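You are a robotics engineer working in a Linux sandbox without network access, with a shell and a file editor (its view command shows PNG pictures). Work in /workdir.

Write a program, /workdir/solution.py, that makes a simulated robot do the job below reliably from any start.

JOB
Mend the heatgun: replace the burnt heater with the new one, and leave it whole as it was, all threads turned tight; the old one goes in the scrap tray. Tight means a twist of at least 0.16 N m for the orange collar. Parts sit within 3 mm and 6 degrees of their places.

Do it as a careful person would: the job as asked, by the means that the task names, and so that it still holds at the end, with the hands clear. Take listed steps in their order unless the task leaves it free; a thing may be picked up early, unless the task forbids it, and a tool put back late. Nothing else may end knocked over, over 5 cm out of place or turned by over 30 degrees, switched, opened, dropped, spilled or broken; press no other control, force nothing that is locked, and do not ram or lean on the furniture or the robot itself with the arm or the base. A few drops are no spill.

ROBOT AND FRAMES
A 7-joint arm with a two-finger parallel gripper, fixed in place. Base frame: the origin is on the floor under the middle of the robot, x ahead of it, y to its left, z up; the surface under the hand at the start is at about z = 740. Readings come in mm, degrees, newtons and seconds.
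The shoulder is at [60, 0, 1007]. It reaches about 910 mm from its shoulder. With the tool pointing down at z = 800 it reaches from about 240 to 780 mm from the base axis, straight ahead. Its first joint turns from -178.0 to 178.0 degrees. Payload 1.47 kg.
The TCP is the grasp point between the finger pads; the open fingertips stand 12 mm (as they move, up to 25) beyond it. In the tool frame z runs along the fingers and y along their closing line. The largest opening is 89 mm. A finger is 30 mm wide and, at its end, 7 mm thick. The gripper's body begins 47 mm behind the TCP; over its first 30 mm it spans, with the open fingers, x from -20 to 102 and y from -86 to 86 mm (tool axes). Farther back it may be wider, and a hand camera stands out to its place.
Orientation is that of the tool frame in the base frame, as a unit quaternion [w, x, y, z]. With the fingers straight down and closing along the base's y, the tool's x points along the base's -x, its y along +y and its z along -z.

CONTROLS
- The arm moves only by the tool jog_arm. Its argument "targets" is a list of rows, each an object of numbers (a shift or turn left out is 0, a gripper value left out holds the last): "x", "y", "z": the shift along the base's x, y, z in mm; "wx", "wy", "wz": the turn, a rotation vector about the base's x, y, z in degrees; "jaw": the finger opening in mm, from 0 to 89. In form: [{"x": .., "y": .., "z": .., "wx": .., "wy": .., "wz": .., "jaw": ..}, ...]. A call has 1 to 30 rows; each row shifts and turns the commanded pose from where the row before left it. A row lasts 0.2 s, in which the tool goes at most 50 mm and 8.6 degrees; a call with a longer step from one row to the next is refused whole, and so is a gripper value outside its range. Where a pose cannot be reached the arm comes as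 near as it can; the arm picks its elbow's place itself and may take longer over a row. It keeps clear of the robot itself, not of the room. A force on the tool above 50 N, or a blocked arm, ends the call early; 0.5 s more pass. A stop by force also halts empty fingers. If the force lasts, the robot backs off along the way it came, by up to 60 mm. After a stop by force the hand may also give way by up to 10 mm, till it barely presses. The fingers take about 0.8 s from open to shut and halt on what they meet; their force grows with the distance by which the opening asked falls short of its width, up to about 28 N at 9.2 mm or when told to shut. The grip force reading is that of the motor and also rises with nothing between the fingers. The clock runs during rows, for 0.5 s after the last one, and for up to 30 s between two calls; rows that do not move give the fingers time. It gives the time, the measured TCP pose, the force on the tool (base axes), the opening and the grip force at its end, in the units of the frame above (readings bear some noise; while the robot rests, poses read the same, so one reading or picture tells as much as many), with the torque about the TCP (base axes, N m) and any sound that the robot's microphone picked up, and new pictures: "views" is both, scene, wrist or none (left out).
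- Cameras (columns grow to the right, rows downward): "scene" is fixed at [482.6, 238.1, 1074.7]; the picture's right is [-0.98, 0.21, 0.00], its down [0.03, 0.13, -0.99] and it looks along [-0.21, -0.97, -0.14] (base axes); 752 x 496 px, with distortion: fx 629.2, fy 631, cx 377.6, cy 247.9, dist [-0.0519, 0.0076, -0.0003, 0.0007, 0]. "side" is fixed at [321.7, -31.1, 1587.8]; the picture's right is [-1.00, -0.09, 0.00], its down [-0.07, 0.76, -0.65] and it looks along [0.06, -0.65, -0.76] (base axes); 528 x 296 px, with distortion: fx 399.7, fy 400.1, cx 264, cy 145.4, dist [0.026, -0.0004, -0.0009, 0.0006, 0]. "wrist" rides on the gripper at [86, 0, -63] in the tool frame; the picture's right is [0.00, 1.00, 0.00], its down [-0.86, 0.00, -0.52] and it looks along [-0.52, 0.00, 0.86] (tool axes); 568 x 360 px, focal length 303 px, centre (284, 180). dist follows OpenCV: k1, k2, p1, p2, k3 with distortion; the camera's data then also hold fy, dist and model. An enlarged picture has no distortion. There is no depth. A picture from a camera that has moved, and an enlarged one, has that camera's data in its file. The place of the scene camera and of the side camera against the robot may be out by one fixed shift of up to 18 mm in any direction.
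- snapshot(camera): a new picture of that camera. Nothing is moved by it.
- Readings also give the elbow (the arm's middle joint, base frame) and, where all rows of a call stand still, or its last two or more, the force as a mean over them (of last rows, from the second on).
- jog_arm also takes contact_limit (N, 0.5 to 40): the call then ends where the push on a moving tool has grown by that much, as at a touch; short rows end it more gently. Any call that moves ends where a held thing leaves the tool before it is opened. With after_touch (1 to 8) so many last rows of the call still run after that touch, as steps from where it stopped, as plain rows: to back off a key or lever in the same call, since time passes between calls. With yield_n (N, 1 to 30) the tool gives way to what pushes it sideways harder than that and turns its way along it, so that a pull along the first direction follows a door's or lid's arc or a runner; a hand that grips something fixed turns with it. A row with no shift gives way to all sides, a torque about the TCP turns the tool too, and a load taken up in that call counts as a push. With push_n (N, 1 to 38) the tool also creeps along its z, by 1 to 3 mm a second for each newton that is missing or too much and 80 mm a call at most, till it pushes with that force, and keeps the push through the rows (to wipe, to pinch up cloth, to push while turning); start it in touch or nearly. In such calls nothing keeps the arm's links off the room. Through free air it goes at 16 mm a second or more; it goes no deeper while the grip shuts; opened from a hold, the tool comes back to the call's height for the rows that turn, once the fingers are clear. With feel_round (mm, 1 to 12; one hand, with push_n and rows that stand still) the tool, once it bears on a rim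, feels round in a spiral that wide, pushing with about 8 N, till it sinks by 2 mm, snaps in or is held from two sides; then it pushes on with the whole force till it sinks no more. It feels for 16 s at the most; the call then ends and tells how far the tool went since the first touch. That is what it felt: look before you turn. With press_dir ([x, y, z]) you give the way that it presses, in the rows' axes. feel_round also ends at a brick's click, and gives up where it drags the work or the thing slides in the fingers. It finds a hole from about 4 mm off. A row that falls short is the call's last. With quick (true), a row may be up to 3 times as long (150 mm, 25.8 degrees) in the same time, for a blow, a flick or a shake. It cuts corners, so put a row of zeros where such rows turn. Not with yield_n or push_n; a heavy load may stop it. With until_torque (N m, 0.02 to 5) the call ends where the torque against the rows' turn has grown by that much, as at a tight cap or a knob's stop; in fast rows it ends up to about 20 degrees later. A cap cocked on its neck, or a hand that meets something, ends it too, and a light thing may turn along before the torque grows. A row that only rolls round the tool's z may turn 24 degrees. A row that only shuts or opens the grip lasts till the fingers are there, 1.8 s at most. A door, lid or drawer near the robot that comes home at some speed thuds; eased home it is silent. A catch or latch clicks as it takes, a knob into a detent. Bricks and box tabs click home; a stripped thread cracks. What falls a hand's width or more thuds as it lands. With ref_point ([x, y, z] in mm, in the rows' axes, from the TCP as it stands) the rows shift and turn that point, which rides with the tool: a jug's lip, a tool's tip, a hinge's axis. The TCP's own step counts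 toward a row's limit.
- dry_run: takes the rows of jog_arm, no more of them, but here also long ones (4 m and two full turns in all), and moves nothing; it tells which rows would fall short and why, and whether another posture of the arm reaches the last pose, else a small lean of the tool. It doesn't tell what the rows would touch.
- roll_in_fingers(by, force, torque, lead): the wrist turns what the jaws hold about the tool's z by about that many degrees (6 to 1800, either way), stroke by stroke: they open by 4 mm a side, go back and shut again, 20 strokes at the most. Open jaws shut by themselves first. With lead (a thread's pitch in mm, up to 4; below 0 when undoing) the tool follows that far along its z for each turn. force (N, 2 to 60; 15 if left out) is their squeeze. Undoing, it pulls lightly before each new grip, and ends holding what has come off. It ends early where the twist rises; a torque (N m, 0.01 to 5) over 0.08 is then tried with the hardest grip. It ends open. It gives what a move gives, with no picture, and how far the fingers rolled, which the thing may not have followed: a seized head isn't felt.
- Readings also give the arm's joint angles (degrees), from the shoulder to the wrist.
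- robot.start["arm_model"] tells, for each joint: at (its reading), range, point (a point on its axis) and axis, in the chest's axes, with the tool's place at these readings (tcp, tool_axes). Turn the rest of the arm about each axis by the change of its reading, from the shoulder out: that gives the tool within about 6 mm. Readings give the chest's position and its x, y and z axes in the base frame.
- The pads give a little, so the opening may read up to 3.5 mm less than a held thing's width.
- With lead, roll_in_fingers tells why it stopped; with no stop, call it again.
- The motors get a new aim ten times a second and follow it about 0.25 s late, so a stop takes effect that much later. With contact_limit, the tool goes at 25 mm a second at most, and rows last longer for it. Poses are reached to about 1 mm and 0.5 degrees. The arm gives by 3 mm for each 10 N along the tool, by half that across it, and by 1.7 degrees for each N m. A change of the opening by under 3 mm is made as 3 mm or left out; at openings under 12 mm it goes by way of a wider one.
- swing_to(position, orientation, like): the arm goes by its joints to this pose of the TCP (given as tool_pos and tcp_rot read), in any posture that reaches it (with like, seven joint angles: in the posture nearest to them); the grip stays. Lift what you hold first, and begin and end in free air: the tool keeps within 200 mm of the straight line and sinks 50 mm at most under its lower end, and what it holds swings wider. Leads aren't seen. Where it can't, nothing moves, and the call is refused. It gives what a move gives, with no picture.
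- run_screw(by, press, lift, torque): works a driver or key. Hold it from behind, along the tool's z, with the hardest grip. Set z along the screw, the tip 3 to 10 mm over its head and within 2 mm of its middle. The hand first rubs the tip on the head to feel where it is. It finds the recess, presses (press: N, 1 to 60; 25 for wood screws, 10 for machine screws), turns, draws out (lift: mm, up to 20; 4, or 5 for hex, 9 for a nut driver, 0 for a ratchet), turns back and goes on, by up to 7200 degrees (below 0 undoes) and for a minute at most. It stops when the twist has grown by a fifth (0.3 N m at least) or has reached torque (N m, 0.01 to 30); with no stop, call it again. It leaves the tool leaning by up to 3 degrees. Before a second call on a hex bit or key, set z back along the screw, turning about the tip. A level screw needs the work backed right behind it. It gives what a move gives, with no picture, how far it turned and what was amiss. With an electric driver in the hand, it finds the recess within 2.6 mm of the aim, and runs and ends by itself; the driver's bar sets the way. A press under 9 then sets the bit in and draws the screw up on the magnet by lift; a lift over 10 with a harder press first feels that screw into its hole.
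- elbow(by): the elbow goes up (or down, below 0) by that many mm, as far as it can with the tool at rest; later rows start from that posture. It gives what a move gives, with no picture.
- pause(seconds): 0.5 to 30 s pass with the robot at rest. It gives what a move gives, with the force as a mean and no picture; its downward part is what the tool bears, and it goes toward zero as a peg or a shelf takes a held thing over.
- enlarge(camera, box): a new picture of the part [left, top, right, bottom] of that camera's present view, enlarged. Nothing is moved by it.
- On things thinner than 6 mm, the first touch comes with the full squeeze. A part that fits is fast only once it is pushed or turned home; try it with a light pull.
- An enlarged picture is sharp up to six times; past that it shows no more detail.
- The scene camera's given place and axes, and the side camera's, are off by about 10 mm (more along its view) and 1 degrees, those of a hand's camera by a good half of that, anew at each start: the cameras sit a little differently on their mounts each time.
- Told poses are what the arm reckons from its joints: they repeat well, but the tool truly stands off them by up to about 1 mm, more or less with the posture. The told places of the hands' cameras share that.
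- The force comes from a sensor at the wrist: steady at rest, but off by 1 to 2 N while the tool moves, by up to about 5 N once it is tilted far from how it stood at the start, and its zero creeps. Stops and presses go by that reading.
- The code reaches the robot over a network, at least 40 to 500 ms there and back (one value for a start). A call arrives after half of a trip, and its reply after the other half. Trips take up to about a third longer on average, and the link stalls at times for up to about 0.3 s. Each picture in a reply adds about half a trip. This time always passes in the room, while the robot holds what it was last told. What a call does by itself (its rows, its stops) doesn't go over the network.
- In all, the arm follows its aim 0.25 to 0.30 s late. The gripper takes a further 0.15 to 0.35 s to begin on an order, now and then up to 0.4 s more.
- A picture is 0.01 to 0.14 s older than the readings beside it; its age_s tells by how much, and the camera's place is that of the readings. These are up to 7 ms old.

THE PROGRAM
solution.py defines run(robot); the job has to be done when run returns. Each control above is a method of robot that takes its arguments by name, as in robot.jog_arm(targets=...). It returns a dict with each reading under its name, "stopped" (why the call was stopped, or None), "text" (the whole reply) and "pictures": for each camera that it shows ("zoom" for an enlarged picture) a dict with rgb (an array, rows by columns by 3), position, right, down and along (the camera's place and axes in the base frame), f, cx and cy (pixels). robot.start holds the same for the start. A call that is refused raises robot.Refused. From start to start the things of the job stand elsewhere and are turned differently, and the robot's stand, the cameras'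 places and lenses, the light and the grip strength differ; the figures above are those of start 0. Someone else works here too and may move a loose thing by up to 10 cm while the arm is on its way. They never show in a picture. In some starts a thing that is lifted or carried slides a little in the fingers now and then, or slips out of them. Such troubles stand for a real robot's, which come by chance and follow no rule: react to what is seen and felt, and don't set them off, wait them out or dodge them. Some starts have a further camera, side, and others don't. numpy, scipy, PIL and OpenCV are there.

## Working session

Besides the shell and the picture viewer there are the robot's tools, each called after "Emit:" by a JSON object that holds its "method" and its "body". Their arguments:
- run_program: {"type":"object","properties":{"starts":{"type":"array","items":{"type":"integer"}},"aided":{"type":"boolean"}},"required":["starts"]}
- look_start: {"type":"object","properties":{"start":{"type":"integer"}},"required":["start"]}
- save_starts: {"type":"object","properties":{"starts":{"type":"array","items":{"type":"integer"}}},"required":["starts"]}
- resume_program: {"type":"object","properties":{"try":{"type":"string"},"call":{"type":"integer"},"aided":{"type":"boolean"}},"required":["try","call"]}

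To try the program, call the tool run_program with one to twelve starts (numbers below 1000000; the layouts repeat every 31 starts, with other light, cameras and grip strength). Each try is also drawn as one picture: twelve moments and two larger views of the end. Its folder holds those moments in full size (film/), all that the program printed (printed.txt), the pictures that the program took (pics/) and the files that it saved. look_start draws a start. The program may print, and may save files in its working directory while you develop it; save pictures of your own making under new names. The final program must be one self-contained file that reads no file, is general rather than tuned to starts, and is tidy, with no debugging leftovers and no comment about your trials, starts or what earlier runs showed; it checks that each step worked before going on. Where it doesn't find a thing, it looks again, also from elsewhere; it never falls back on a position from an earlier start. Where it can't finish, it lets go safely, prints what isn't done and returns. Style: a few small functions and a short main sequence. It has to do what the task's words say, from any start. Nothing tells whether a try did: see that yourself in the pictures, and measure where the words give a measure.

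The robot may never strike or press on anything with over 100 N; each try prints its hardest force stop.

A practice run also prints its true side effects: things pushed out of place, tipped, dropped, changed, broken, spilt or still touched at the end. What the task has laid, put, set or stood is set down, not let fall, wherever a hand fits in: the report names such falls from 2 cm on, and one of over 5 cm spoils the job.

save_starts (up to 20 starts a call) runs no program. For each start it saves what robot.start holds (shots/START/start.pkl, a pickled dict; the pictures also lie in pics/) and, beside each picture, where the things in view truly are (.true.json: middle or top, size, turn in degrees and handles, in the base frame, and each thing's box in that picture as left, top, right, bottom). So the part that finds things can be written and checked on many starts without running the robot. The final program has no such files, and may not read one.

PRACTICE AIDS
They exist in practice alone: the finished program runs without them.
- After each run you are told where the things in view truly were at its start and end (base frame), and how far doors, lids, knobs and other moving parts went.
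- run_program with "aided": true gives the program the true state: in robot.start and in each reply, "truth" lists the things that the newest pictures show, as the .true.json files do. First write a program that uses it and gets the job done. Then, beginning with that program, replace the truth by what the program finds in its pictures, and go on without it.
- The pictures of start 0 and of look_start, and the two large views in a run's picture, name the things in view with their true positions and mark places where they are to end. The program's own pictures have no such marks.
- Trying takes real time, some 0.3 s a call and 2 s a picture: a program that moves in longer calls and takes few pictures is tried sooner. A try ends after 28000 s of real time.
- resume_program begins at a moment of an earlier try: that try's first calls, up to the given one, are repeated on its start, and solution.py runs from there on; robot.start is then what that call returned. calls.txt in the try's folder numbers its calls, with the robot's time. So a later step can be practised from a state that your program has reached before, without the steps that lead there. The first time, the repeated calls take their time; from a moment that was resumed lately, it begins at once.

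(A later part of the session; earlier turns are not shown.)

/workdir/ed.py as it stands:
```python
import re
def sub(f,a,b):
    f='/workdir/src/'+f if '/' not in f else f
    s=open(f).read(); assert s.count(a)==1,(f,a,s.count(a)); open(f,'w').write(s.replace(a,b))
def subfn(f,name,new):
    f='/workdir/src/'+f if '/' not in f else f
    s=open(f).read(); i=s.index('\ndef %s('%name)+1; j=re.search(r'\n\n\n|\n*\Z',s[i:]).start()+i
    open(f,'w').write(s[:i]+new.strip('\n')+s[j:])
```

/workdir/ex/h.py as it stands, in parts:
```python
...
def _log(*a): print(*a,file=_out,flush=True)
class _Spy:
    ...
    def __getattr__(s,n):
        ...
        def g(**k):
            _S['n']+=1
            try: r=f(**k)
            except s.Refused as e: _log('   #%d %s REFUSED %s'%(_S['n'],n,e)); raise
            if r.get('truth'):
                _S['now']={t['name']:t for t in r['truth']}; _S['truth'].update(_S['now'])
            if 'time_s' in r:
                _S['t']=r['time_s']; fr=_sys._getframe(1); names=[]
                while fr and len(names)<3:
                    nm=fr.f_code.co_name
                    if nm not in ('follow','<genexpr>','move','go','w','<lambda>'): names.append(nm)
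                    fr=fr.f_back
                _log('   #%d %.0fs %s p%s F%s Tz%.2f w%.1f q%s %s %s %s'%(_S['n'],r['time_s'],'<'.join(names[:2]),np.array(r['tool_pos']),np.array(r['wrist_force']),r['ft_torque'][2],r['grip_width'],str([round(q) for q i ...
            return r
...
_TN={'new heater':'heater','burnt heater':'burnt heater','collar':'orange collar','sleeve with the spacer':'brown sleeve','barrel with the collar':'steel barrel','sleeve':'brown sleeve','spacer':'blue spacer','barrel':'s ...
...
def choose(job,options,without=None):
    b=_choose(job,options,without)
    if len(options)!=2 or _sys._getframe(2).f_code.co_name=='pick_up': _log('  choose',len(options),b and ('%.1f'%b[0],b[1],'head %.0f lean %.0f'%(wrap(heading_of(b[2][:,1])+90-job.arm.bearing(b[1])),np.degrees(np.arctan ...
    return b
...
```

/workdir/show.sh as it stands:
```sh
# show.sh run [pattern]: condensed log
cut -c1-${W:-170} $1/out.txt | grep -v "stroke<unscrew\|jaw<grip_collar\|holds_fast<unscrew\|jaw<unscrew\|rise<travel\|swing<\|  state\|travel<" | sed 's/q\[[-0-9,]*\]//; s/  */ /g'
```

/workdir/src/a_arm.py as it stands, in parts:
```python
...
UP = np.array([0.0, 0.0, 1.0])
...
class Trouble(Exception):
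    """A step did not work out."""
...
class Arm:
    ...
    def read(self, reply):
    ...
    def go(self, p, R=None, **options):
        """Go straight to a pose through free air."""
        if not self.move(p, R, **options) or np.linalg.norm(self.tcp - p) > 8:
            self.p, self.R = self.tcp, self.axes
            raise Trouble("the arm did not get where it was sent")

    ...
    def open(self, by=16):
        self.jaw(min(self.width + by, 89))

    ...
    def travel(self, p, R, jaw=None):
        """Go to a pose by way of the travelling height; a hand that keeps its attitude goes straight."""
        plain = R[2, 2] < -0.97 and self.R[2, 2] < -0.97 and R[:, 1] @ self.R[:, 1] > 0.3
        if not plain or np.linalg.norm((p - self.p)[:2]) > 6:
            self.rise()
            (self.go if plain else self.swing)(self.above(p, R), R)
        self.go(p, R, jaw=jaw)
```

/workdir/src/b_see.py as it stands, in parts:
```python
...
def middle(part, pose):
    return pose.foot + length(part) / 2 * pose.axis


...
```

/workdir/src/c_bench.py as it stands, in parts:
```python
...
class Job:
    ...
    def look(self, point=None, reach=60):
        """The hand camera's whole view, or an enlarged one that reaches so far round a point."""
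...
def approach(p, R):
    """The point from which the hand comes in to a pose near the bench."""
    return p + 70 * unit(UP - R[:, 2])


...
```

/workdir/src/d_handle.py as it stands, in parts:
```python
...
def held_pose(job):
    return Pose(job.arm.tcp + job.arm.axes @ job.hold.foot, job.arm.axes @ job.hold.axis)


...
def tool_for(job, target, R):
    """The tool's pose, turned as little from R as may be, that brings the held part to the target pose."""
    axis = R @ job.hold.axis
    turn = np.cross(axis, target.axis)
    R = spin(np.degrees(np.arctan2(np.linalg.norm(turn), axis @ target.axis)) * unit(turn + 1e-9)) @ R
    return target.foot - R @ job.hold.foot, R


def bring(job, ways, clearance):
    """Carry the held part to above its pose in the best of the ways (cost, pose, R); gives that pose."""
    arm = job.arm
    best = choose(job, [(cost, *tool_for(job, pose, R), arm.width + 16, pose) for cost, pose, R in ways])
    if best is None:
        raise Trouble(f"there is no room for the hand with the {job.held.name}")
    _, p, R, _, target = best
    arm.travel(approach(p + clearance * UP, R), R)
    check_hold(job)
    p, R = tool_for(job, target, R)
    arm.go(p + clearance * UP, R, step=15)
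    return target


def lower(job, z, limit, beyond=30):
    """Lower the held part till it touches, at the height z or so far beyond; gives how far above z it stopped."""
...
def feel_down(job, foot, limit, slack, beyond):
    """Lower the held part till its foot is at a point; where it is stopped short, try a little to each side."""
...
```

```bash
cd /workdir && W=165 sh show.sh runs/025_start0 | grep -v "settle<\|calibrate\|lower<" | sed -n '/STEP take the barrel/,$p'
```

```text
STEP take the barrel, the sleeve and the spacer off call 114 t 219.4
 fit011 #119 outermost collar s0.51 foot[ 381.3 -506.1 819. ] moved[-0.2 1. 0. ] turn0.0 ERR [ 0.3 0.9 -6.5] tilt 0.0/0
 outermost ('barrel with the collar', array([-0.2, 1. , -9. ]))
 #120 229s take_upright<take_off p[ 381.4 -507.3 963.1] F[-1.1 -0.3 -0.2] Tz0.04 w56.1 
 #121 233s take_upright<take_off p[ 381.9 -506.5 888. ] F[-0.7 -0.1 0.1] Tz0.03 w56.1 
 #125 237s jaw<close_on p[ 382.3 -507.7 887.8] F[-1. 0. 0.] Tz0.04 w37.2 
 #126 241s lift_off<take_off p[ 381.8 -507.2 973.8] F[-1. -0.6 -1.4] Tz0.03 w37.2 
 choose 25 ('0.0', array([ 490.4, -358.1, 799.8]), 'head -0 lean 10', (53.2, Pose(foot=array([ 489.6, -357.5, 740. ]), axis=array([0., 0., 1.]))))
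 fit012 #131 check_hold barrel with the collar s0.51 foot[ 484.3 -352.1 830.1] moved[-0.4 1.1 3.8] turn0.1 ERR [-0.7 1.6 -4.9] tilt 0.4/0
 #132 250s bring<put_down p[ 490.7 -358.9 828.6] F[-1. -0.3 -1.1] Tz0.04 w37.2 
 #135 255s jaw<open p[ 491.1 -359.1 800.1] F[-0.9 -0.2 0. ] Tz0.05 w53.7 
 fit013 #140 outermost collar s0.00 foot[ 381.5 -507.1 819. ] moved[0. 0. 0.] turn0.0 ERR [-107.5 -148.1 79.5] tilt 0.0/0
 fit014 #140 outermost sleeve with the spacer s0.59 foot[ 381.3 -507.1 834. ] moved[-0.2 -0. 0. ] turn0.0 ERR [1.3 0.9 0. ] tilt 0.0/0
 outermost ('sleeve with the spacer', array([-0.2, -0. , 6. ]))
 #141 264s take_upright<take_off p[ 380.6 -507.2 962.4] F[-1. -0.5 0.1] Tz0.04 w49.5 
 #142 268s take_upright<take_off p[ 380.8 -507.1 876.2] F[-1.1 -0.1 -0.3] Tz0.04 w49.5 
 #146 273s jaw<close_on p[ 382. -507.4 877.7] F[-0.9 -0.3 0.3] Tz0.04 w30.4 
 #147 277s lift_off<take_off p[ 381.7 -507.1 956.3] F[-1.3 -0.4 -0.6] Tz0.05 w30.4 
 choose 25 ('0.0', array([ 592.8, -388.7, 783.7]), 'head -0 lean 10', (46.4, Pose(foot=array([ 592.4, -388.4, 740. ]), axis=array([0., 0., 1.]))))
 fit015 #152 check_hold sleeve with the spacer s0.44 foot[ 587.4 -385.2 834.3] moved[ 0.7 -0.2 -0.1] turn0.7 ERR [1.1 1. 0.3] tilt 0.7/0
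 #153 286s bring<put_down p[ 592.2 -388.5 808.8] F[-0.6 -0.2 -0.7] Tz0.03 w30.4 
 #156 292s jaw<open p[ 592.7 -388.8 783.5] F[-0.8 -0.3 0. ] Tz0.04 w46.0 
 fit016 #161 outermost collar s0.00 foot[ 381.5 -507.1 819. ] moved[-0. -0. 0.] turn0.0 ERR [-107.5 -148.1 79.5] tilt 0.0/0
 fit017 #161 outermost sleeve with the spacer s0.00 foot[ 381.5 -507.1 834. ] moved[0. 0. 0.] turn0.0 
 fit018 #161 outermost spacer s0.00 foot[ 381.5 -507.1 884. ] moved[0. 0. 0.] turn0.0 ERR [-210.5 -118.1 94.5] tilt 0.0/0
 fit019 #161 outermost sleeve s0.03 foot[ 376.6 -505.8 834. ] moved[-4.9 1.3 0. ] turn0.0 
 fit020 #161 outermost burnt heater s0.56 foot[ 381.8 -507.8 818. ] moved[ 0.2 -0.8 0. ] turn0.0 ERR [ 1.8 0.2 -0.5] tilt 0.0/0
 outermost ('burnt heater', array([ 0.2, -0.8, -10. ]))
STEP put the burnt heater in the scrap tray call 161 t 299.6
 fit021 #163 outermost collar s0.00 foot[ 381.5 -507.1 819. ] moved[ 0. -0. 0.] turn0.0 ERR [-107.5 -148.1 79.5] tilt 0.0/0
 fit022 #163 outermost sleeve with the spacer s0.00 foot[ 381.5 -507.1 834. ] moved[0. 0. 0.] turn0.0 
 fit023 #163 outermost spacer s0.00 foot[ 381.5 -507.1 884. ] moved[0. 0. 0.] turn0.0 ERR [-210.5 -118.1 94.5] tilt 0.0/0
 fit024 #163 outermost sleeve s0.03 foot[ 376.9 -506.2 834. ] moved[-4.6 0.8 0. ] turn0.0 
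 fit025 #163 outermost burnt heater s0.57 foot[ 381.8 -507.9 818. ] moved[ 0.2 -0.8 0. ] turn0.0 ERR [ 1.8 0.1 -0.5] tilt 0.0/0
 outermost ('burnt heater', array([ 0.2, -0.8, -10. ]))
 #164 303s take_upright<pull_old_heater p[ 380.9 -507. 963.4] F[-0.7 -0.3 -0.2] Tz0.03 w40.0 
 #165 308s take_upright<pull_old_heater p[ 381. -507.1 861.7] F[-1.1 -0.4 0.2] Tz0.05 w40.0 
 #167 311s jaw<close_on p[ 381.1 -507.2 862.2] F[-1. -0.4 0.3] Tz0.03 w22.0 
 #168 312s pull_old_heater<scrap_old_heater p[ 381.1 -507.2 862.2] F[ 0.4 -2.7 -4.6] Tz0.03 w22.0 
 #169 313s pull_old_heater<scrap_old_heater p[ 381.1 -507.2 862.2] F[ 1.6 -4.9 -8.8] Tz0.03 w22.0 
 #170 314s pull_old_heater<scrap_old_heater p[ 381.1 -507.2 862.2] F[ 2.9 -7. -13.4] Tz0.04 w22.0 
 #171 314s pull_old_heater<scrap_old_heater p[ 380.9 -506.9 863.2] F[ 3.7 -8. -15.7] Tz0.04 w22.0 
 #172 315s pull_old_heater<scrap_old_heater p[ 381.1 -506.6 867.5] F[-0.8 -2.4 -7.4] Tz0.03 w22.0 
 #173 316s pull_old_heater<scrap_old_heater p[ 381.5 -507.4 880.1] F[-0.8 -0.1 -0.5] Tz0.03 w22.0 HEARD pop 
 #174 317s pull_old_heater<scrap_old_heater p[ 381.6 -507.3 879.9] F[-0.9 -0.1 -0.6] Tz0.03 w22.0 
 #175 318s holds_fast<pull_old_heater p[ 381.1 -507.2 883.2] F[-1. -0.5 -0.6] Tz0.04 w22.0 
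 #176 319s holds_fast<pull_old_heater p[ 380.9 -507.1 879.8] F[-0.9 -0.7 -0.7] Tz0.04 w22.0 
 #177 324s lift_off<pull_old_heater p[ 380.9 -507.5 975.7] F[-1. -0.4 -0.7] Tz0.04 w22.0 
 choose 100 ('-6.2', array([ 124.2, -675.8, 778.8]), 'head 0 lean 60', (38.0, Pose(foot=array([ 127.8, -709.6, 750.5]), axis=array([-0.1, 0.8, 0.6]))))
 fit026 #185 check_hold burnt heater s0.43 foot[ 124. -669.4 828.2] moved[ 1.1 -9.5 3.5] turn5.0 ERR [ 2.1 -5.3 0.3] tilt 30.9/51
 #186 337s bring<put_down p[ 123.9 -668.6 812. ] F[-4.3 -0.2 0.5] Tz0.67 w22.0 STOP stopped in row 5: the arm was blocked (forearm o
TROUBLE Trouble the arm did not get where it was sent
 #187 338s jaw<free_hand p[ 123.9 -668.6 812. ] F[-4.4 -0.2 0.5] Tz0.67 w22.0 
 choose 100 ('-2.8', array([ 522.4, -259.1, 781. ]), 'head -30 lean 59', (38.0, Pose(foot=array([ 537.6, -283. , 744.2]), axis=array([-0.3, 0.4, 0.9]))))
 #190 swing_to REFUSED it found no way there; nothing moved
 fit027 #193 check_hold burnt heater s0.40 foot[ 518.9 -251.7 822.2] moved[-0.3 0.1 -5.9] turn8.5 ERR [ 5.9 -7. -3.8] tilt 21.3/50
 #194 351s bring<put_down p[ 519.2 -252.5 805.1] F[-4.3 -0.4 0.4] Tz0.56 w22.0 
 #197 357s jaw<open p[ 519.8 -253.1 770.3] F[-3.8 -0.7 1.2] Tz0.54 w37.6 
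STEP put the burnt heater in the scrap tray call 197 t 357.4
 fit028 #202 outermost collar s0.00 foot[ 381.5 -507.1 819. ] moved[0. 0. 0.] turn0.0 ERR [-107.5 -148.1 79.5] tilt 0.0/0
 fit029 #202 outermost sleeve with the spacer s0.00 foot[ 381.5 -507.1 834. ] moved[0. 0. 0.] turn0.0 
 fit030 #202 outermost spacer s0.00 foot[ 381.5 -507.1 884. ] moved[0. 0. 0.] turn0.0 
 fit031 #202 outermost sleeve s0.02 foot[ 379.4 -502.9 834. ] moved[-2.2 4.2 0. ] turn0.0 
 fit032 #202 outermost burnt heater s0.11 foot[ 379.2 -498.2 818. ] moved[-2.3 8.9 0. ] turn0.0 ERR [-136.8 -249.2 102.5] tilt 0.0/96
 fit033 #202 outermost new heater s0.06 foot[ 388.2 -515. 818. ] moved[ 6.7 -7.9 0. ] turn0.0 ERR [ 65.2 207. 102.5] tilt 0.0/96
 outermost None
 fit034 #211 resting_pose burnt heater s0.39 foot[ 539.6 -276.4 757. ] moved[-0.2 -0.3 0. ] turn1.6 ERR [0.4 1.8 0.1] tilt 96.0/96
 choose 384 ('0.4', array([ 513.3, -243.3, 767.5]), 'head -23 lean 0', (40, 22))
 fit035 #214 look_again burnt heater s0.57 foot[ 539.4 -276.8 757. ] moved[-0.1 -0.3 0. ] turn0.5 ERR [-0. 1.3 0.1] tilt 96.0/96
 #215 383s pick_up<scrap_old_heater p[ 512.8 -244.2 837.4] F[-0.1 -0.4 -0.2] Tz0.01 w40.0 
 #216 388s pick_up<scrap_old_heater p[ 513. -243.5 767.4] F[-0.6 0.1 -0.3] Tz0.01 w40.0 
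 #217 390s jaw<close_on p[ 513.1 -243.5 767.6] F[-0.5 0. -0.1] Tz0.02 w22.0 
 choose 25 ('1.5', array([ 122.2, -681.3, 771.6]), 'head 135 lean -0', (37.6, Pose(foot=array([ 149.1, -648.6, 761. ]), axis=array([-0.6, -0.8, -0.1]))))
 fit036 #225 check_hold burnt heater s0.70 foot[ 149.5 -648.3 856.3] moved[0.4 0.5 0.1] turn1.0 ERR [ 0.9 -0.1 -0.3] tilt 97.0/96
 #226 405s bring<put_down p[ 122.5 -681.4 797.4] F[-0.2 0.7 -0.1] Tz0.02 w21.6 
 #230 411s jaw<open p[ 122.6 -681.8 772. ] F[-0.3 0.3 0.1] Tz0.01 w37.2 
 fit037 #239 resting_pose burnt heater s0.22 foot[ 143.3 -659.4 757. ] moved[-6.2 0.8 0. ] turn4.2 ERR [19. 56.8 -3.9] tilt 96.0/96
 fit038 #240 resting_pose burnt heater s0.39 foot[ 152.6 -651.2 757. ] moved[0.3 0.3 0. ] turn0.2 ERR [ 1.8 -0.9 -3.9] tilt 96.0/96
STEP fit the new heater call 240 t 421.4
 fit039 #243 outermost collar s0.00 foot[ 381.5 -507.1 819. ] moved[0. 0. 0.] turn0.0 ERR [-107.5 -148.1 79.5] tilt 0.0/0
 fit040 #243 outermost sleeve with the spacer s0.00 foot[ 381.5 -507.1 834. ] moved[0. 0. 0.] turn0.0 
 fit041 #243 outermost spacer s0.00 foot[ 381.5 -507.1 884. ] moved[0. 0. 0.] turn0.0 
 fit042 #243 outermost sleeve s0.02 foot[ 379.7 -503.2 834. ] moved[-1.8 3.9 0. ] turn0.0 
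 fit043 #243 outermost burnt heater s0.10 foot[ 378.8 -499. 818. ] moved[-2.7 8.1 0. ] turn0.0 ERR [251.8 180. 98.5] tilt 0.0/96
 fit044 #243 outermost new heater s0.05 foot[ 386.4 -516. 818. ] moved[ 4.9 -9. 0. ] turn0.0 ERR [ 63.4 206. 102.5] tilt 0.0/96
 outermost None
 fit045 #249 resting_pose new heater s0.07 foot[ 582.6 -406.5 757. ] moved[ 5.4 -0.3 0. ] turn1.0 ERR [271.7 350.7 0.1] tilt 96.0/96
 fit046 #250 resting_pose new heater s0.10 foot[ 150.9 -650.6 757. ] moved[2. 1.7 0. ] turn0.0 ERR [-196.1 42.8 0.1] tilt 96.0/96
 fit047 #251 resting_pose new heater s0.42 foot[ 290.1 -708.4 757. ] moved[-0.2 0.2 0. ] turn0.5 ERR [2. 0.6 0.1] tilt 96.0/96
 choose 384 ('2.1', array([ 326. , -721.8, 771.5]), 'head 49 lean 25', (40, 22))
 fit048 #254 look_again new heater s0.46 foot[ 289.1 -708.3 757. ] moved[-1. 0. 0.] turn0.1 ERR [1. 0.6 0.1] tilt 96.0/96
 #255 439s pick_up<fetch p[ 310.4 -716.1 839.3] F[-1.3 -1.1 0. ] Tz0.12 w40.0 
 #256 443s pick_up<fetch p[ 324.8 -721.6 771.1] F[-1.1 -0.5 0.2] Tz0.08 w40.0 
 #257 445s jaw<close_on p[ 324.8 -721.7 771.6] F[-0.9 -0.2 0.6] Tz0.07 w22.0 
 choose 21 ('0.0', array([ 154.5, -429.9, 771.6]), 'head 0 lean 25', (38.0, Pose(foot=array([ 146.3, -392.6, 757. ]), axis=array([ 0.2, -1. , -0.1]))))
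 fit049 #262 check_hold new heater s0.21 foot[ 143. -376.6 845.5] moved[ 0.5 0.5 -4.3] turn0.7 ERR [ 1.2 0.9 -4.9] tilt 95.1/96
 #263 457s bring<put_down p[ 154.1 -430.4 800.4] F[-2. -0.2 -0.8] Tz0.15 w22.0 
 #266 463s jaw<open p[ 154. -430.6 771.4] F[-1.9 -0.4 0.3] Tz0.15 w37.6 
 fit050 #272 resting_pose new heater s0.45 foot[ 140. -394.3 757. ] moved[-0.3 -0.6 0. ] turn5.0 ERR [1.7 0.6 0.1] tilt 96.0/96
 choose 2 ('0.1', array([ 152. , -439. , 771.6]), 'head 3 lean -28', (40, 22))
 fit051 #275 look_again new heater s0.34 foot[ 138.8 -393.2 757. ] moved[-1.2 1.1 0. ] turn0.4 ERR [0.7 1.8 0.1] tilt 96.0/96
 #276 476s pick_up<fetch p[ 155.4 -453.9 840. ] F[2.2 0.8 0.3] Tz0.18 w40.5 
 #277 480s pick_up<fetch p[ 151.2 -437.3 771.5] F[2.1 1.3 0.2] Tz0.19 w40.5 
 #278 482s jaw<close_on p[ 151.1 -437.4 771.7] F[1.9 1.2 0.4] Tz0.19 w22.0 
 choose 7 ('0.0', array([ 371.1, -490.7, 872.1]), 'head 0 lean 68', (38.0, Pose(foot=array([ 381.5, -507.1, 828. ]), axis=array([0., 0., 1.]))))
 #281 swing_to REFUSED it found no way there; nothing moved
 fit052 #284 check_hold new heater s0.33 foot[ 351.2 -458.8 890.5] moved[ 1.2 -1.5 -3.3] turn3.5 ERR [ -1.8 3.2 -10.4] tilt 20.4/0
 #285 493s bring<over_gun p[ 370.7 -490.9 888. ] F[-4.6 -0.4 0.9] Tz0.66 w22.0 
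 fit053 #286 check_hold new heater s0.28 foot[ 388. -518.5 852.4] moved[ 1.6 -3.2 6.9] turn7.2 ERR [ 1.5 -1.1 -1.2] tilt 19.1/21
 #291 499s press<plug_in p[ 371.2 -490.6 863.3] F[-4.8 1.1 5.2] Tz0.58 w22.0 
 #292 500s press<plug_in p[ 371.1 -490.4 863.1] F[-5.3 2. 8.4] Tz0.57 w22.0 
 #293 501s press<plug_in p[ 371. -490.2 862.9] F[-5.9 1.2 10.8] Tz0.60 w22.0 
 #294 502s press<plug_in p[ 370.9 -490.1 862.5] F[-4.9 0.8 12.9] Tz0.58 w22.0 
 #295 503s press<plug_in p[ 370.7 -489.9 862.3] F[-5.4 1.6 16.1] Tz0.63 w22.0 
 #296 504s press<plug_in p[ 371.2 -490.6 863. ] F[-4.1 -0.7 3.8] Tz0.61 w22.0 
TROUBLE Trouble the new heater does not enter the socket
 #297 506s jaw<free_hand p[ 371.2 -490.6 863. ] F[-4.2 -0.5 3.9] Tz0.61 w22.0 
 choose 25 ('0.0', array([ 528.6, -259. , 771.4]), 'head -0 lean -27', (38.0, Pose(foot=array([ 488.2, -236.8, 757. ]), axis=array([ 0.9, -0.5, -0.1]))))
 fit054 #302 check_hold new heater s0.31 foot[ 509.5 -248.3 819.4] moved[-2.1 1.1 -5.8] turn5.3 ERR [ 2.6 -1. -11.7] tilt 66.6/94
 #303 518s bring<put_down p[ 539.9 -265.8 838.9] F[ 1.8 1.5 -0.7] Tz0.22 w22.0 
TROUBLE Trouble the arm did not get where it was sent
 #304 519s jaw<free_hand p[ 540.1 -265.9 839.2] F[ 1.8 1.5 -0.6] Tz0.23 w22.0 
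 choose 25 None
TROUBLE Trouble there is no room for the hand with the new heater
 #305 520s jaw<free_hand p[ 540.1 -265.9 839.1] F[ 1.8 1.3 -0.7] Tz0.21 w22.0 
 choose 25 None
TROUBLE Trouble there is no room for the hand with the new heater
 #306 522s jaw<free_hand p[ 540.1 -265.9 839.1] F[ 1.6 1.5 -0.7] Tz0.21 w22.0 
 choose 25 None
TROUBLE Trouble there is no room for the hand with the new heater
 #307 523s jaw<free_hand p[ 540.1 -265.9 839.1] F[ 1.6 1.6 -0.7] Tz0.22 w22.0 
 choose 25 None
TROUBLE Trouble there is no room for the hand with the new heater
```

```bash
cd /workdir && grep -E "^   #(17[7-9]|18[0-9]|19[0-7]|27[89]|28[0-5]|29[89]|30[0-3]) " runs/025_start0/out.txt | cut -c1-230; sed -i "s/r\['stopped'\]\[:60\]/r['stopped'][:110]/" ex/h.py
```

```text
   #177 324s lift_off<pull_old_heater p[ 380.9 -507.5  975.7] F[-1.  -0.4 -0.7] Tz0.04 w22.0 q[-55,17,-3,96,1,56,0]   
   #178 325s rise<travel p[ 381.  -507.6 1015. ] F[-0.9 -0.3 -0.6] Tz0.04 w22.0 q[-55,16,-3,91,1,62,0]   
   #179 326s rise<travel p[ 381.  -507.6 1014.9] F[-1.1 -0.2 -0.5] Tz0.03 w22.0 q[-55,16,-3,91,1,62,0]   
   #180 328s swing<travel p[ 125.4 -591.5 1041. ] F[-2.6 -0.5 -0.3] Tz0.21 w22.0 q[-80,2,-4,113,0,34,0]   
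   #181 330s travel<overlook p[ 123.7 -590.9 1040.8] F[-2.5 -0.1 -0.5] Tz0.21 w22.0 q[-80,2,-4,114,0,34,0]   
   #183 332s swing<travel p[ 121.5 -641.  1015. ] F[-3.7 -0.4  0.1] Tz0.53 w22.0 q[-105,13,26,127,23,-20,-24]   
   #184 334s travel<bring p[ 120.6 -640.7  864.4] F[-4.4  0.2  0. ] Tz0.61 w22.0 q[-104,36,25,126,12,-42,-21]   
   #186 337s bring<put_down p[ 123.9 -668.6  812. ] F[-4.3 -0.2  0.5] Tz0.67 w22.0 q[-103,62,23,111,-2,-67,-20] STOP stopped in row 5: the arm was blocked (forearm on something   
   #187 338s jaw<free_hand p[ 123.9 -668.6  812. ] F[-4.4 -0.2  0.5] Tz0.67 w22.0 q[-103,62,23,111,-2,-67,-20]   
   #188 340s rise<travel p[ 119.4 -623.3  864.1] F[-4.8 -0.3  0.3] Tz0.73 w22.0 q[-105,49,24,127,0,-69,-19]   
   #189 342s rise<travel p[ 119.9 -623.8 1013.3] F[-4.3  0.1  0.6] Tz0.66 w22.0 q[-111,22,31,134,7,-51,-15]   
   #190 swing_to REFUSED it found no way there; nothing moved
   #191 347s swing<travel p[ 504.3 -228.2 1013.5] F[-4.3 -0.7  0.6] Tz0.54 w22.0 q[-115,-16,110,128,108,-35,-62]   
   #192 349s travel<bring p[ 504.2 -227.9  865. ] F[-3.8 -1.1  0.2] Tz0.52 w22.0 q[-132,-38,130,145,59,-30,9]   
   #194 351s bring<put_down p[ 519.2 -252.5  805.1] F[-4.3 -0.4  0.4] Tz0.56 w22.0 q[-147,-56,142,139,50,-44,27]   
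   #195 353s lower<put_down p[ 519.5 -253.   790.7] F[-4.  -0.7  0.3] Tz0.56 w22.0 q[-147,-58,143,138,50,-45,29]   
   #196 356s lower<put_down p[ 519.8 -253.1  770.3] F[-3.6 -0.5  1.5] Tz0.51 w22.0 q[-149,-62,145,136,51,-46,30] STOP stopped in row 12: the force on the tool changed by as much   
   #197 357s jaw<open p[ 519.8 -253.1  770.3] F[-3.8 -0.7  1.2] Tz0.54 w37.6 q[-149,-62,145,136,51,-46,30]   
   #278 482s jaw<close_on p[ 151.1 -437.4  771.7] F[1.9 1.2 0.4] Tz0.19 w22.0 q[-75,34,-3,103,0,71,-3]   
   #279 483s rise<travel p[ 155.3 -453.9  839.3] F[ 2.3  0.8 -0.4] Tz0.18 w22.0 q[-76,30,-2,97,-1,82,-3]   
   #280 486s rise<travel p[ 155.3 -454.1 1014.9] F[ 2.5  1.  -0.6] Tz0.20 w22.0 q[-75,23,-4,78,0,107,-4]   
   #281 swing_to REFUSED it found no way there; nothing moved
   #282 489s swing<travel p[ 350.7 -457.6 1014.5] F[-4.2 -0.8  0.1] Tz0.59 w22.0 q[-12,0,-46,151,-1,-39,0]   
   #283 491s travel<bring p[ 350.  -457.4  941.9] F[-3.9 -1.   0.3] Tz0.58 w22.0 q[-21,19,-40,151,-8,-54,15]   
   #285 493s bring<over_gun p[ 370.7 -490.9  888. ] F[-4.6 -0.4  0.9] Tz0.66 w22.0 q[-31,54,-30,132,7,-87,24]   
   #298 507s rise<travel p[ 344.9 -448.5  912.2] F[-3.8 -0.4  0.3] Tz0.56 w22.0 q[-28,47,-31,144,6,-92,23]   
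   #299 509s rise<travel p[ 323.2 -414.6 1014.6] F[-4.4 -0.5  0.9] Tz0.64 w22.0 q[-20,19,-40,158,-1,-82,12]   
   #300 514s swing<travel p[ 525.  -256.7 1015.4] F[ 1.2  0.4 -0.4] Tz0.08 w22.0 q[-30,42,2,48,-2,117,1]   
   #301 516s travel<bring p[ 543.4 -266.8  865.1] F[ 1.7  1.  -0.5] Tz0.12 w22.0 q[-30,46,2,65,-1,95,1]   
   #303 518s bring<put_down p[ 539.9 -265.8  838.9] F[ 1.8  1.5 -0.7] Tz0.22 w22.0 q[-29,72,2,25,-1,122,0]   
```

View /workdir/runs/025_start0/film.png

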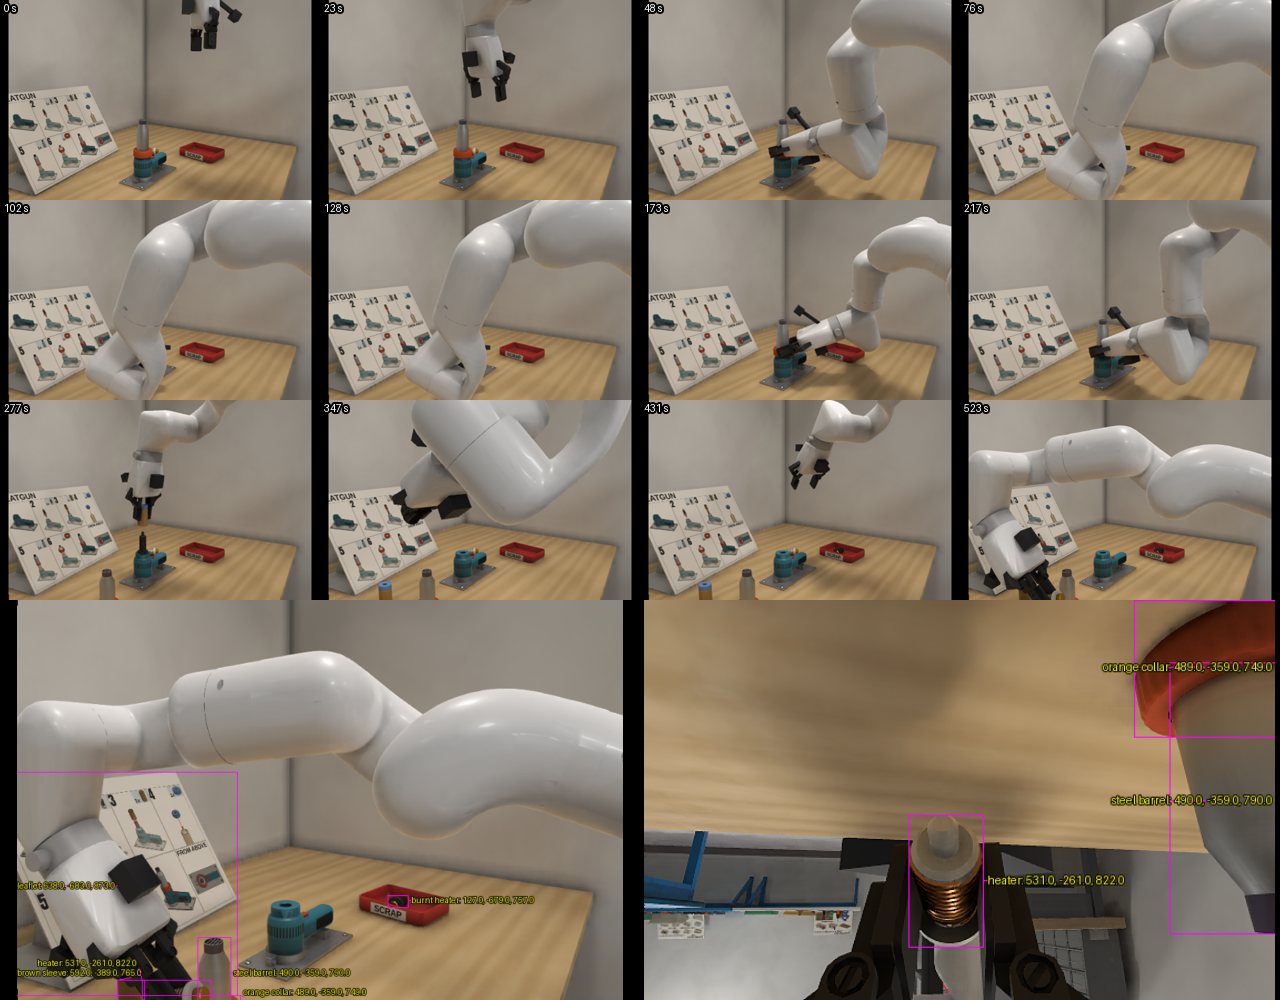

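```bash
cd /workdir && python3 - <<'EOF'
import sys; sys.path.insert(0,'/workdir')
from ed import *
D='d_handle.py'
subfn(D,'bring','''
def bring(job, ways, clearance):
    """Carry the held part to above its pose in the best of the ways (cost, pose, R); gives that pose."""
    arm = job.arm
    for _ in range(3):
        best = choose(job, [(cost, *tool_for(job, pose, R), arm.width + 16, pose) for cost, pose, R in ways])
        if best is None:
            break
        _, p, R, _, target = best
        arm.travel(approach(p + clearance * UP, R), R)
        if not has_slid(job):
            arm.go(p + clearance * UP, step=15)
            return target
    raise Trouble(f"there is no way to place the {job.held.name}")
''')
s=open('src/'+D).read().replace('check_hold','has_slid'); open('src/'+D,'w').write(s)
s=open('src/e_steps.py').read().replace('check_hold','has_slid'); open('src/e_steps.py','w').write(s)
open('ex/h.py','a').write('''
_has_slid=has_slid
def has_slid(job):
    held=held_pose(job); look=job.look; got=[]
    def lk(*a): got.append(look(*a)); return got[-1]
    job.look=lk
    try: r=(job.look(middle(job.held,held),55) and False) if NOSLID else _has_slid(job)
    finally: del job.look
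    now=_S.get('now',{}); t=now.get(_TN.get(job.held.name)); e=''
    if t: e='kin ERR %s tilt %.1f/%s'%(held.foot+t['size'][2]/2*held.axis-t['centre'],np.degrees(np.arccos(held.axis[2])),t['tilt'])
    _log('  has_slid',r,job.held.name,e)
    _pk.dump(dict(pic=got[0].picture,wood=job.wood,mount=job.mount,tcp=job.arm.tcp,axes=job.arm.axes,held=tuple(held),name=job.held.name,truth=t),open('hold%03d.pkl'%_S['n'],'wb'))
    return r
NOSLID=True
''')
EOF
sh mk.sh ex/h.py && echo ok
```

```text
ok
```

Emit:
{"method": "run_program", "body": {"starts": [0,7,8], "aided": true}}

```text
start 0: the program ran to its end; ended at 681 s after 390 calls; force stops 0; side effects: none; picture: runs/026_start0/film.png
truly, at the start (base frame, mm): steel barrel middle [380.0, -508.0, 878.0], turned -135.0 degrees; heater middle [323.0, -722.0, 753.0], turned -21.0 degrees; orange collar middle [380.0, -508.0, 829.0], turned -135.0 degrees
truly, at the end (base frame, mm): steel barrel middle [381.0, -508.0, 878.0], turned -135.0 degrees; heater middle [381.0, -508.0, 856.0], turned 100.0 degrees; orange collar middle [380.0, -508.0, 829.0], turned -134.0 degrees; burnt heater middle [120.0, -667.0, 757.0], turned -171.0 degrees; gun scrap top [120.0, -673.0, 744.0], turned 126.0 degrees; scrap tray middle [120.0, -673.0, 755.0], turned 126.0 degrees
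The collar is tight: 0.78 N m.
The heatgun is mended.

start 7: the program ran to its end; ended at 909 s after 442 calls; force stops 0; side effects: none; picture: runs/026_start7/film.png
truly, at the start (base frame, mm): steel barrel middle [508.0, 451.0, 878.0], turned -45.0 degrees; heater middle [704.0, 417.0, 753.0], turned 173.0 degrees; orange collar middle [508.0, 451.0, 829.0], turned -45.0 degrees; gun scrap top [648.0, 228.0, 744.0], turned -23.0 degrees
truly, at the end (base frame, mm): steel barrel middle [507.0, 451.0, 878.0], turned -46.0 degrees; heater middle [507.0, 451.0, 856.0], turned -157.0 degrees; orange collar middle [508.0, 451.0, 829.0], turned 40.0 degrees; burnt heater middle [654.0, 222.0, 757.0], turned -68.0 degrees; gun scrap top [648.0, 228.0, 744.0], turned -23.0 degrees; scrap tray middle [648.0, 228.0, 755.0], turned -23.0 degrees
The collar is tight: 0.73 N m.
The heatgun is mended.

start 8: the program ran to its end; ended at 699 s after 429 calls; force stops 0; side effects: none; picture: runs/026_start8/film.png
truly, at the start (base frame, mm): steel barrel middle [310.0, -578.0, 878.0], turned -135.0 degrees; heater middle [353.0, -531.0, 756.0], turned -5.0 degrees; orange collar middle [310.0, -578.0, 829.0], turned -135.0 degrees; gun scrap top [420.0, -647.0, 744.0], turned -139.0 degrees
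truly, at the end (base frame, mm): steel barrel middle [310.0, -579.0, 878.0], turned -135.0 degrees; heater middle [310.0, -579.0, 856.0], turned 135.0 degrees; orange collar middle [310.0, -578.0, 829.0], turned -46.0 degrees; burnt heater middle [423.0, -643.0, 757.0], turned 150.0 degrees; gun scrap top [420.0, -647.0, 744.0], turned -139.0 degrees; scrap tray middle [420.0, -647.0, 755.0], turned -139.0 degrees
The collar is tight: 0.35 N m.
The heatgun is mended.
```

```bash
cd /workdir && cat > sum.sh <<'EOF'
# sum.sh runs... : what is worth a look in each run
for d in "$@"; do echo "== $d  lowers $(grep -c 'lower<feel_down.*STOP' $d/out.txt)"
grep -h "TROUBLE\|REFUSED\|thud\|crack\|blocked\|passed its limit\|left the tool\|Traceback${X:+\|$X}" $d/out.txt | sed 's/q\[[-0-9,]*\]//; s/  */ /g' | cut -c1-${W:-170}
done
EOF
X=has_slid sh sum.sh runs/026_*; grep -h "outermost .* s0" runs/026_*/out.txt | sed 's/.*outermost \(.*\) s\(0\.[0-9]*\) .*/\1 \2/' | sort | uniq -c | awk '{$1=$1};1' | tr '\n' ';'; grep "twist<" runs/026_start8/out.txt | cut -c1-120; grep -h "  state" runs/026_start7/out.txt | tail -1
```

```text
== runs/026_start0  lowers 2
 has_slid False barrel with the collar kin ERR [ 1.1 -0. 0.4] tilt 0.1/0
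 has_slid False sleeve with the spacer kin ERR [ 1.4 -0.2 0.2] tilt 0.1/0
 has_slid False burnt heater kin ERR [ 1.2 -0.7 0.4] tilt 50.2/52
 has_slid False new heater kin ERR [ 0.7 -0.5 -0.4] tilt 96.2/96
 #232 swing_to REFUSED it found no way there; nothing moved
 has_slid False new heater kin ERR [ 1.4 -0.5 -0.9] tilt 0.1/0
 has_slid False new heater kin ERR [ 0.6 -0.4 -1.7] tilt 0.1/0
 has_slid False sleeve with the spacer kin ERR [ 1.3 0. -0.4] tilt 0.1/0
 has_slid False barrel with the collar kin ERR [ 1.1 -0.4 -0.3] tilt 0.2/0
== runs/026_start7  lowers 7
 has_slid False barrel with the collar kin ERR [0. 0.3 1. ] tilt 0.2/0
 has_slid False sleeve with the spacer kin ERR [-0.1 -0.4 -0.6] tilt 0.3/0
 has_slid False burnt heater kin ERR [-0.6 -0. -0.5] tilt 50.0/50
 has_slid False new heater kin ERR [ 0.5 -0.1 -0. ] tilt 95.9/96
 #245 swing_to REFUSED it found no way there; nothing moved
 has_slid False new heater kin ERR [-0.2 0.2 -3.3] tilt 0.2/0
 has_slid False new heater kin ERR [-0.1 0.2 -2.3] tilt 0.2/0
 has_slid False sleeve with the spacer kin ERR [-0.5 -0.2 0.5] tilt 0.3/0
 has_slid False barrel with the collar kin ERR [1. 1.1 0.5] tilt 0.1/0
 has_slid False barrel with the collar kin ERR [ 0.7 1.4 -0.9] tilt 0.2/4
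== runs/026_start8  lowers 2
 has_slid False barrel with the collar kin ERR [-0.3 0.5 0.4] tilt 0.2/0
 has_slid False sleeve with the spacer kin ERR [-0.2 0.8 0.3] tilt 0.3/0
 has_slid False burnt heater kin ERR [-0.1 0.2 0.2] tilt 50.1/50
 has_slid False new heater kin ERR [-1.7 -0.7 -2.6] tilt 95.8/89
 has_slid False new heater kin ERR [ 0.4 -0.2 -2.4] tilt 0.1/0
 has_slid False new heater kin ERR [-0. -0.3 -1.7] tilt 0.1/0
 has_slid False sleeve with the spacer kin ERR [ 0.2 -0.5 0. ] tilt 0.2/0
 has_slid False barrel with the collar kin ERR [-0.2 1.4 0.1] tilt 0.1/0
2 burnt heater 0.00;4 burnt heater 0.01;2 burnt heater 0.09;1 burnt heater 0.11;1 burnt heater 0.37;1 burnt heater 0.45;1 burnt heater 0.51;1 burnt heater 0.52;1 burnt heater 0.58;1 burnt heater 0.61;20 collar 0.00;1 collar 0.01;1 collar 0.50;3 collar 0.51;2 collar 0.52;2 new heater 0.05;1 new heater 0.06;2 new heater 0.38;1 new heater 0.41;1 new heater 0.43;2 new heater 0.44;1 sleeve 0.00;2 sleeve 0.01;4 sleeve 0.02;2 sleeve 0.06;2 sleeve 0.15;1 sleeve 0.16;1 sleeve 0.17;1 sleeve 0.18;1 sleeve 0.19;15 sleeve with the spacer 0.00;1 sleeve with the spacer 0.54;1 sleeve with the spacer 0.55;1 sleeve with the spacer 0.56;1 sleeve with the spacer 0.57;2 sleeve with the spacer 0.58;15 spacer 0.00;  state 440 {'steel barrel': ([507.0, 451.0, 878.0], 0), 'heater': ([507.0, 451.0, 856.0], 1), 'orange collar': ([508.0, 451.0, 829.0], 0), 'scrap tray': ([648.0, 228.0, 755.0], 0), 'blue spacer': ([506.0, 451.0, 890.0], 1), 'burnt heater': ([654.0, 222.0, 757.0], 96), 'brown sleeve': ([506.0, 451.0, 859.0], 1)}
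```

```bash
cd /workdir && grep "<twist\|jaw<tighten\|stroke<tighten" runs/026_start8/out.txt | tail -22 | sed 's/q\[[-0-9,]*\]//; s/  */ /g'| cut -c1-120;  W=150 sh show.sh runs/026_start7 | sed -n '/STEP fit the new/,/STEP tighten/p' | grep "lower<\|press<\|holds\|  outermost\|has_slid\|STEP\|jaw<" | cut -c1-110
```

```text
 #395 620s stroke<tighten_collar p[ 312.8 -571.1 841.7] F[-1. 0.4 3.5] Tz0.56 w57.1 
 #396 623s jaw<tighten_collar p[ 312.8 -571.1 841.8] F[-3.7 1.5 0.2] Tz0.56 w73.6 
 #397 626s stroke<tighten_collar p[ 302.8 -575.4 841.7] F[-0.4 0.1 0.3] Tz0.03 w73.6 
 #399 631s stroke<tighten_collar p[ 312.9 -571. 841.5] F[-1.1 0.5 3.6] Tz0.64 w57.1 
 #400 634s jaw<tighten_collar p[ 312.9 -571. 841.6] F[-3.6 1.5 0.3] Tz0.55 w73.6 
 #401 637s stroke<tighten_collar p[ 302.6 -575.4 841.8] F[-0.6 0.1 -0.2] Tz0.03 w73.6 
 #403 642s stroke<tighten_collar p[ 312.9 -571.1 841.1] F[-1.2 0. 3.5] Tz0.59 w57.1 
 #404 645s jaw<tighten_collar p[ 312.9 -571.1 841.2] F[-3.8 1.2 0.3] Tz0.56 w73.6 
 #405 648s stroke<tighten_collar p[ 302.7 -575. 841.8] F[-0.6 0.6 -0.2] Tz-0.02 w73.6 
 #407 653s stroke<tighten_collar p[ 312.9 -571.1 841.5] F[-1.2 0.1 2.7] Tz0.64 w57.1 
 #408 655s jaw<tighten_collar p[ 312.9 -571.1 841.6] F[-3.7 1.5 0.2] Tz0.57 w73.6 
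 #409 658s stroke<tighten_collar p[ 302.8 -575.3 841.9] F[-0.6 0.1 0.2] Tz0.02 w73.6 
 #411 664s stroke<tighten_collar p[ 312.8 -571.4 841.5] F[-1.9 1.1 3.3] Tz0.55 w57.1 
 #412 665s jaw<tighten_collar p[ 311.7 -571.4 840.3] F[-3.7 1.3 0.3] Tz0.55 w73.6 
 #413 668s stroke<tighten_collar p[ 303.6 -574.9 842. ] F[-0.6 -0.5 0.1] Tz0.10 w73.6 
 #415 674s stroke<tighten_collar p[ 312.9 -571.1 840.8] F[-0.6 0.2 3.2] Tz0.59 w57.1 
 #416 677s jaw<tighten_collar p[ 312.9 -571.1 840.9] F[-3.5 1.3 0.1] Tz0.53 w73.6 
 #417 680s stroke<tighten_collar p[ 302.2 -575.5 841.5] F[-0.3 0.2 -0.2] Tz-0.02 w73.6 
 #419 685s stroke<tighten_collar p[ 311.8 -570.9 841.1] F[-1.2 -0.4 0.9] Tz0.45 w56.8 STOP stopped in row 12: the torque
 #420 687s jaw<tighten_collar p[ 311.8 -570.9 841.2] F[-3.5 1.1 0.9] Tz0.51 w73.6 
 #421 689s stroke<twist p[ 304.8 -572.3 841.2] F[-1.5 1. 0.2] Tz0.10 w73.6 
 #423 691s stroke<twist p[ 304.9 -572.3 841.2] F[-0.6 -0.3 0.4] Tz0.46 w57.6 
STEP fit the new heater call 206 t 427.1
 #221 459s jaw<close_on p[695.2 417.9 770.9] F[ 0.2 -0.1 -0.4] Tz0.01 w22.1 
 has_slid False new heater kin ERR [ 0.5 -0.1 -0. ] tilt 95.9/96
 #228 475s lower<put_down p[378.3 314.2 781. ] F[-0.1 -0.2 -0.9] Tz-0.01 w22.1 
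 #229 478s lower<put_down p[378.9 314.1 771. ] F[-0.1 -0.2 -0.4] Tz-0.02 w22.1 STOP stopped in row 8: the forc
 #230 480s jaw<open p[378.8 314.1 771. ] F[-0.1 -0.4 -0.7] Tz-0.02 w37.7 
 #242 506s jaw<close_on p[376.7 318.2 771.6] F[ 0.1 0.1 -0.7] Tz-0.02 w22.1 
 has_slid False new heater kin ERR [-0.2 0.2 -3.3] tilt 0.2/0
 has_slid False new heater kin ERR [-0.1 0.2 -2.3] tilt 0.2/0
 #254 526s lower<plug_in p[493.5 437.9 870.3] F[-0.5 0. -0.8] Tz-0.06 w22.1 STOP stopped in row 6: the force o
 #255 528s press<plug_in p[493.8 437.7 869.4] F[-1.1 -0.4 1.7] Tz-0.08 w22.1 
 #256 529s press<plug_in p[493.5 437.7 868.7] F[-1.4 -0.9 4.2] Tz-0.08 w22.1 
 #257 530s press<plug_in p[493.4 437.7 868.2] F[-1.7 -1.4 5.9] Tz-0.07 w22.1 
 #258 531s press<plug_in p[493.1 437.4 867.8] F[-0.8 -0.2 7.1] Tz-0.07 w22.1 
 #259 533s press<plug_in p[493. 437.4 867.3] F[-1.1 -0.8 8.7] Tz-0.08 w22.1 
 #260 534s press<plug_in p[493. 437.5 866. ] F[-1.5 -1.1 10.1] Tz-0.06 w22.1 
 #261 535s press<plug_in p[492.9 437.4 865.7] F[-2.4 -1.9 13.1] Tz-0.07 w22.1 
 #262 537s press<plug_in p[493.5 437.9 866.1] F[0.3 0.7 0.6] Tz-0.06 w22.1 
 #263 539s jaw<open p[493.1 437.7 866. ] F[-0.5 0.2 -0.6] Tz-0.05 w37.7 
 #271 558s jaw<close_on p[507.1 450.9 870.5] F[ 0.2 -0.2 -0.6] Tz-0.03 w22.1 
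 #272 559s press<fit_new_heater p[507.1 450.9 870.5] F[-0.9 -1.5 2.7] Tz0.00 w22.1 
 #273 560s press<fit_new_heater p[507.1 450.9 870.5] F[-1.9 -2.5 5.3] Tz0.01 w22.1 
 #274 562s press<fit_new_heater p[507. 450.8 870.5] F[-1.1 -1.3 6.6] Tz0.00 w22.1 
 #275 563s press<fit_new_heater p[506.9 450.8 870.5] F[-2. -2.2 9.2] Tz-0.01 w22.1 
 #276 564s press<fit_new_heater p[506.8 450.7 870.5] F[-0.9 -1.8 9.7] Tz0.01 w22.1 
 #277 565s press<fit_new_heater p[506.7 450.6 870.4] F[-1.5 -1.5 12. ] Tz0.00 w22.1 
 #278 566s press<fit_new_heater p[506.7 450.6 870.3] F[-2.5 -2.5 14.4] Tz0.01 w22.1 
 #279 568s press<fit_new_heater p[506.6 450.4 870. ] F[-1.7 -1.5 16.2] Tz0.01 w22.1 
 #280 569s press<fit_new_heater p[506.4 450.4 869.8] F[-1. -1.4 18.3] Tz0.01 w22.1 
 #281 570s press<fit_new_heater p[506.4 450.4 869.5] F[-1.9 -2.4 20.9] Tz0.00 w22.1 
 #282 571s press<fit_new_heater p[506.2 450.2 869.4] F[-0.8 -1. 21.4] Tz0.00 w22.1 
 #283 573s press<fit_new_heater p[506.3 449.9 869.3] F[-1.7 -2. 24.1] Tz0.01 w22.1 
 #284 574s press<fit_new_heater p[506.2 449.8 868.9] F[-1.2 -2.4 25.9] Tz0.01 w22.1 
 #285 575s press<fit_new_heater p[506.6 450.2 864.7] F[ 1.1 0.9 22.6] Tz-0.02 w22.1 HEARD snap 
 #286 578s press<fit_new_heater p[507.1 450.7 864.6] F[ 2.5 2.4 -0.6] Tz0.04 w22.1 
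 #287 579s holds_fast<fit_new_heater p[507.2 451.1 864.5] F[ 4.2 4.2 -0.6] Tz0.02 w22.1 
 #288 580s holds_fast<fit_new_heater p[507.2 451.1 864.5] F[ 2.4 2.3 -0.5] Tz0.03 w22.1 
 #289 582s jaw<open p[506.2 449.8 864.5] F[ 0.2 -0.4 -0.5] Tz0.01 w37.7 
STEP put the sleeve, the spacer and the barrel back call 289 t 582.4
 #308 616s jaw<close_on p[217. 453.9 783. ] F[-0.2 -0.3 -0.5] Tz0.00 w30.7 
 has_slid False sleeve with the spacer kin ERR [-0.5 -0.2 0.5] tilt 0.3/0
 #315 631s lower<feel_down p[507.1 450.5 919. ] F[-0.2 -0.5 -0.9] Tz0.00 w30.7 
 #316 633s lower<feel_down p[507.4 450.6 908.7] F[ 0. -0.3 -0.7] Tz0.01 w30.7 
 #320 639s lower<feel_down p[507.8 450.6 886.5] F[ 0.1 -0.4 -0.9] Tz0.01 w30.7 
 #321 642s lower<feel_down p[507.6 450.5 877. ] F[-0.3 -0.5 0. ] Tz0.00 w30.7 STOP stopped in row 10: the forc
 #322 644s jaw<open p[507.6 450.6 877. ] F[-0.1 -0.3 -0.7] Tz0.00 w46.0 
 #338 670s jaw<close_on p[312.3 500.1 799.9] F[-0.1 -0.4 -0.6] Tz0.00 w37.7 
 has_slid False barrel with the collar kin ERR [1. 1.1 0.5] tilt 0.1/0
 #345 684s lower<feel_down p[508.2 450.9 940.7] F[ 0.1 -0.6 -0.1] Tz0.01 w37.7 STOP stopped in row 8: the forc
 #350 691s lower<feel_down p[508.2 450.5 940.5] F[-0.1 -0.4 -0.6] Tz0.01 w37.7 STOP stopped in row 2: the forc
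 #355 698s lower<feel_down p[509.1 452.1 936.1] F[ 0. -0.5 -1.2] Tz0.01 w37.7 
 #356 700s lower<feel_down p[509.5 451.9 925.7] F[-0.2 -0.3 -1.4] Tz0.01 w37.7 
 #359 704s lower<feel_down p[507.3 451.8 925.5] F[ 0.1 -0.5 -0.2] Tz0.01 w37.7 STOP stopped in row 3: the forc
 #364 711s lower<feel_down p[506.7 449.8 924.8] F[-0.4 -0.6 -1.6] Tz0.00 w37.7 STOP stopped in row 4: the forc
 #369 718s lower<feel_down p[508.8 452.5 923.6] F[-0.2 -0.4 -1.2] Tz0.01 w37.7 STOP stopped in row 4: the forc
 has_slid False barrel with the collar kin ERR [ 0.7 1.4 -0.9] tilt 0.2/4
 #375 726s lower<feel_down p[505.6 452.6 897.7] F[-0.2 -0.2 -1.2] Tz0.01 w37.7 
 #376 728s lower<feel_down p[507. 452.2 887.6] F[ 0.8 -0.6 -0.2] Tz0.00 w37.7 STOP stopped in row 10: the forc
 #377 730s jaw<open p[505.9 452.2 887.7] F[ 0.1 -0.4 -0.7] Tz0.01 w54.1 
STEP tighten the collar call 379 t 732.4
```

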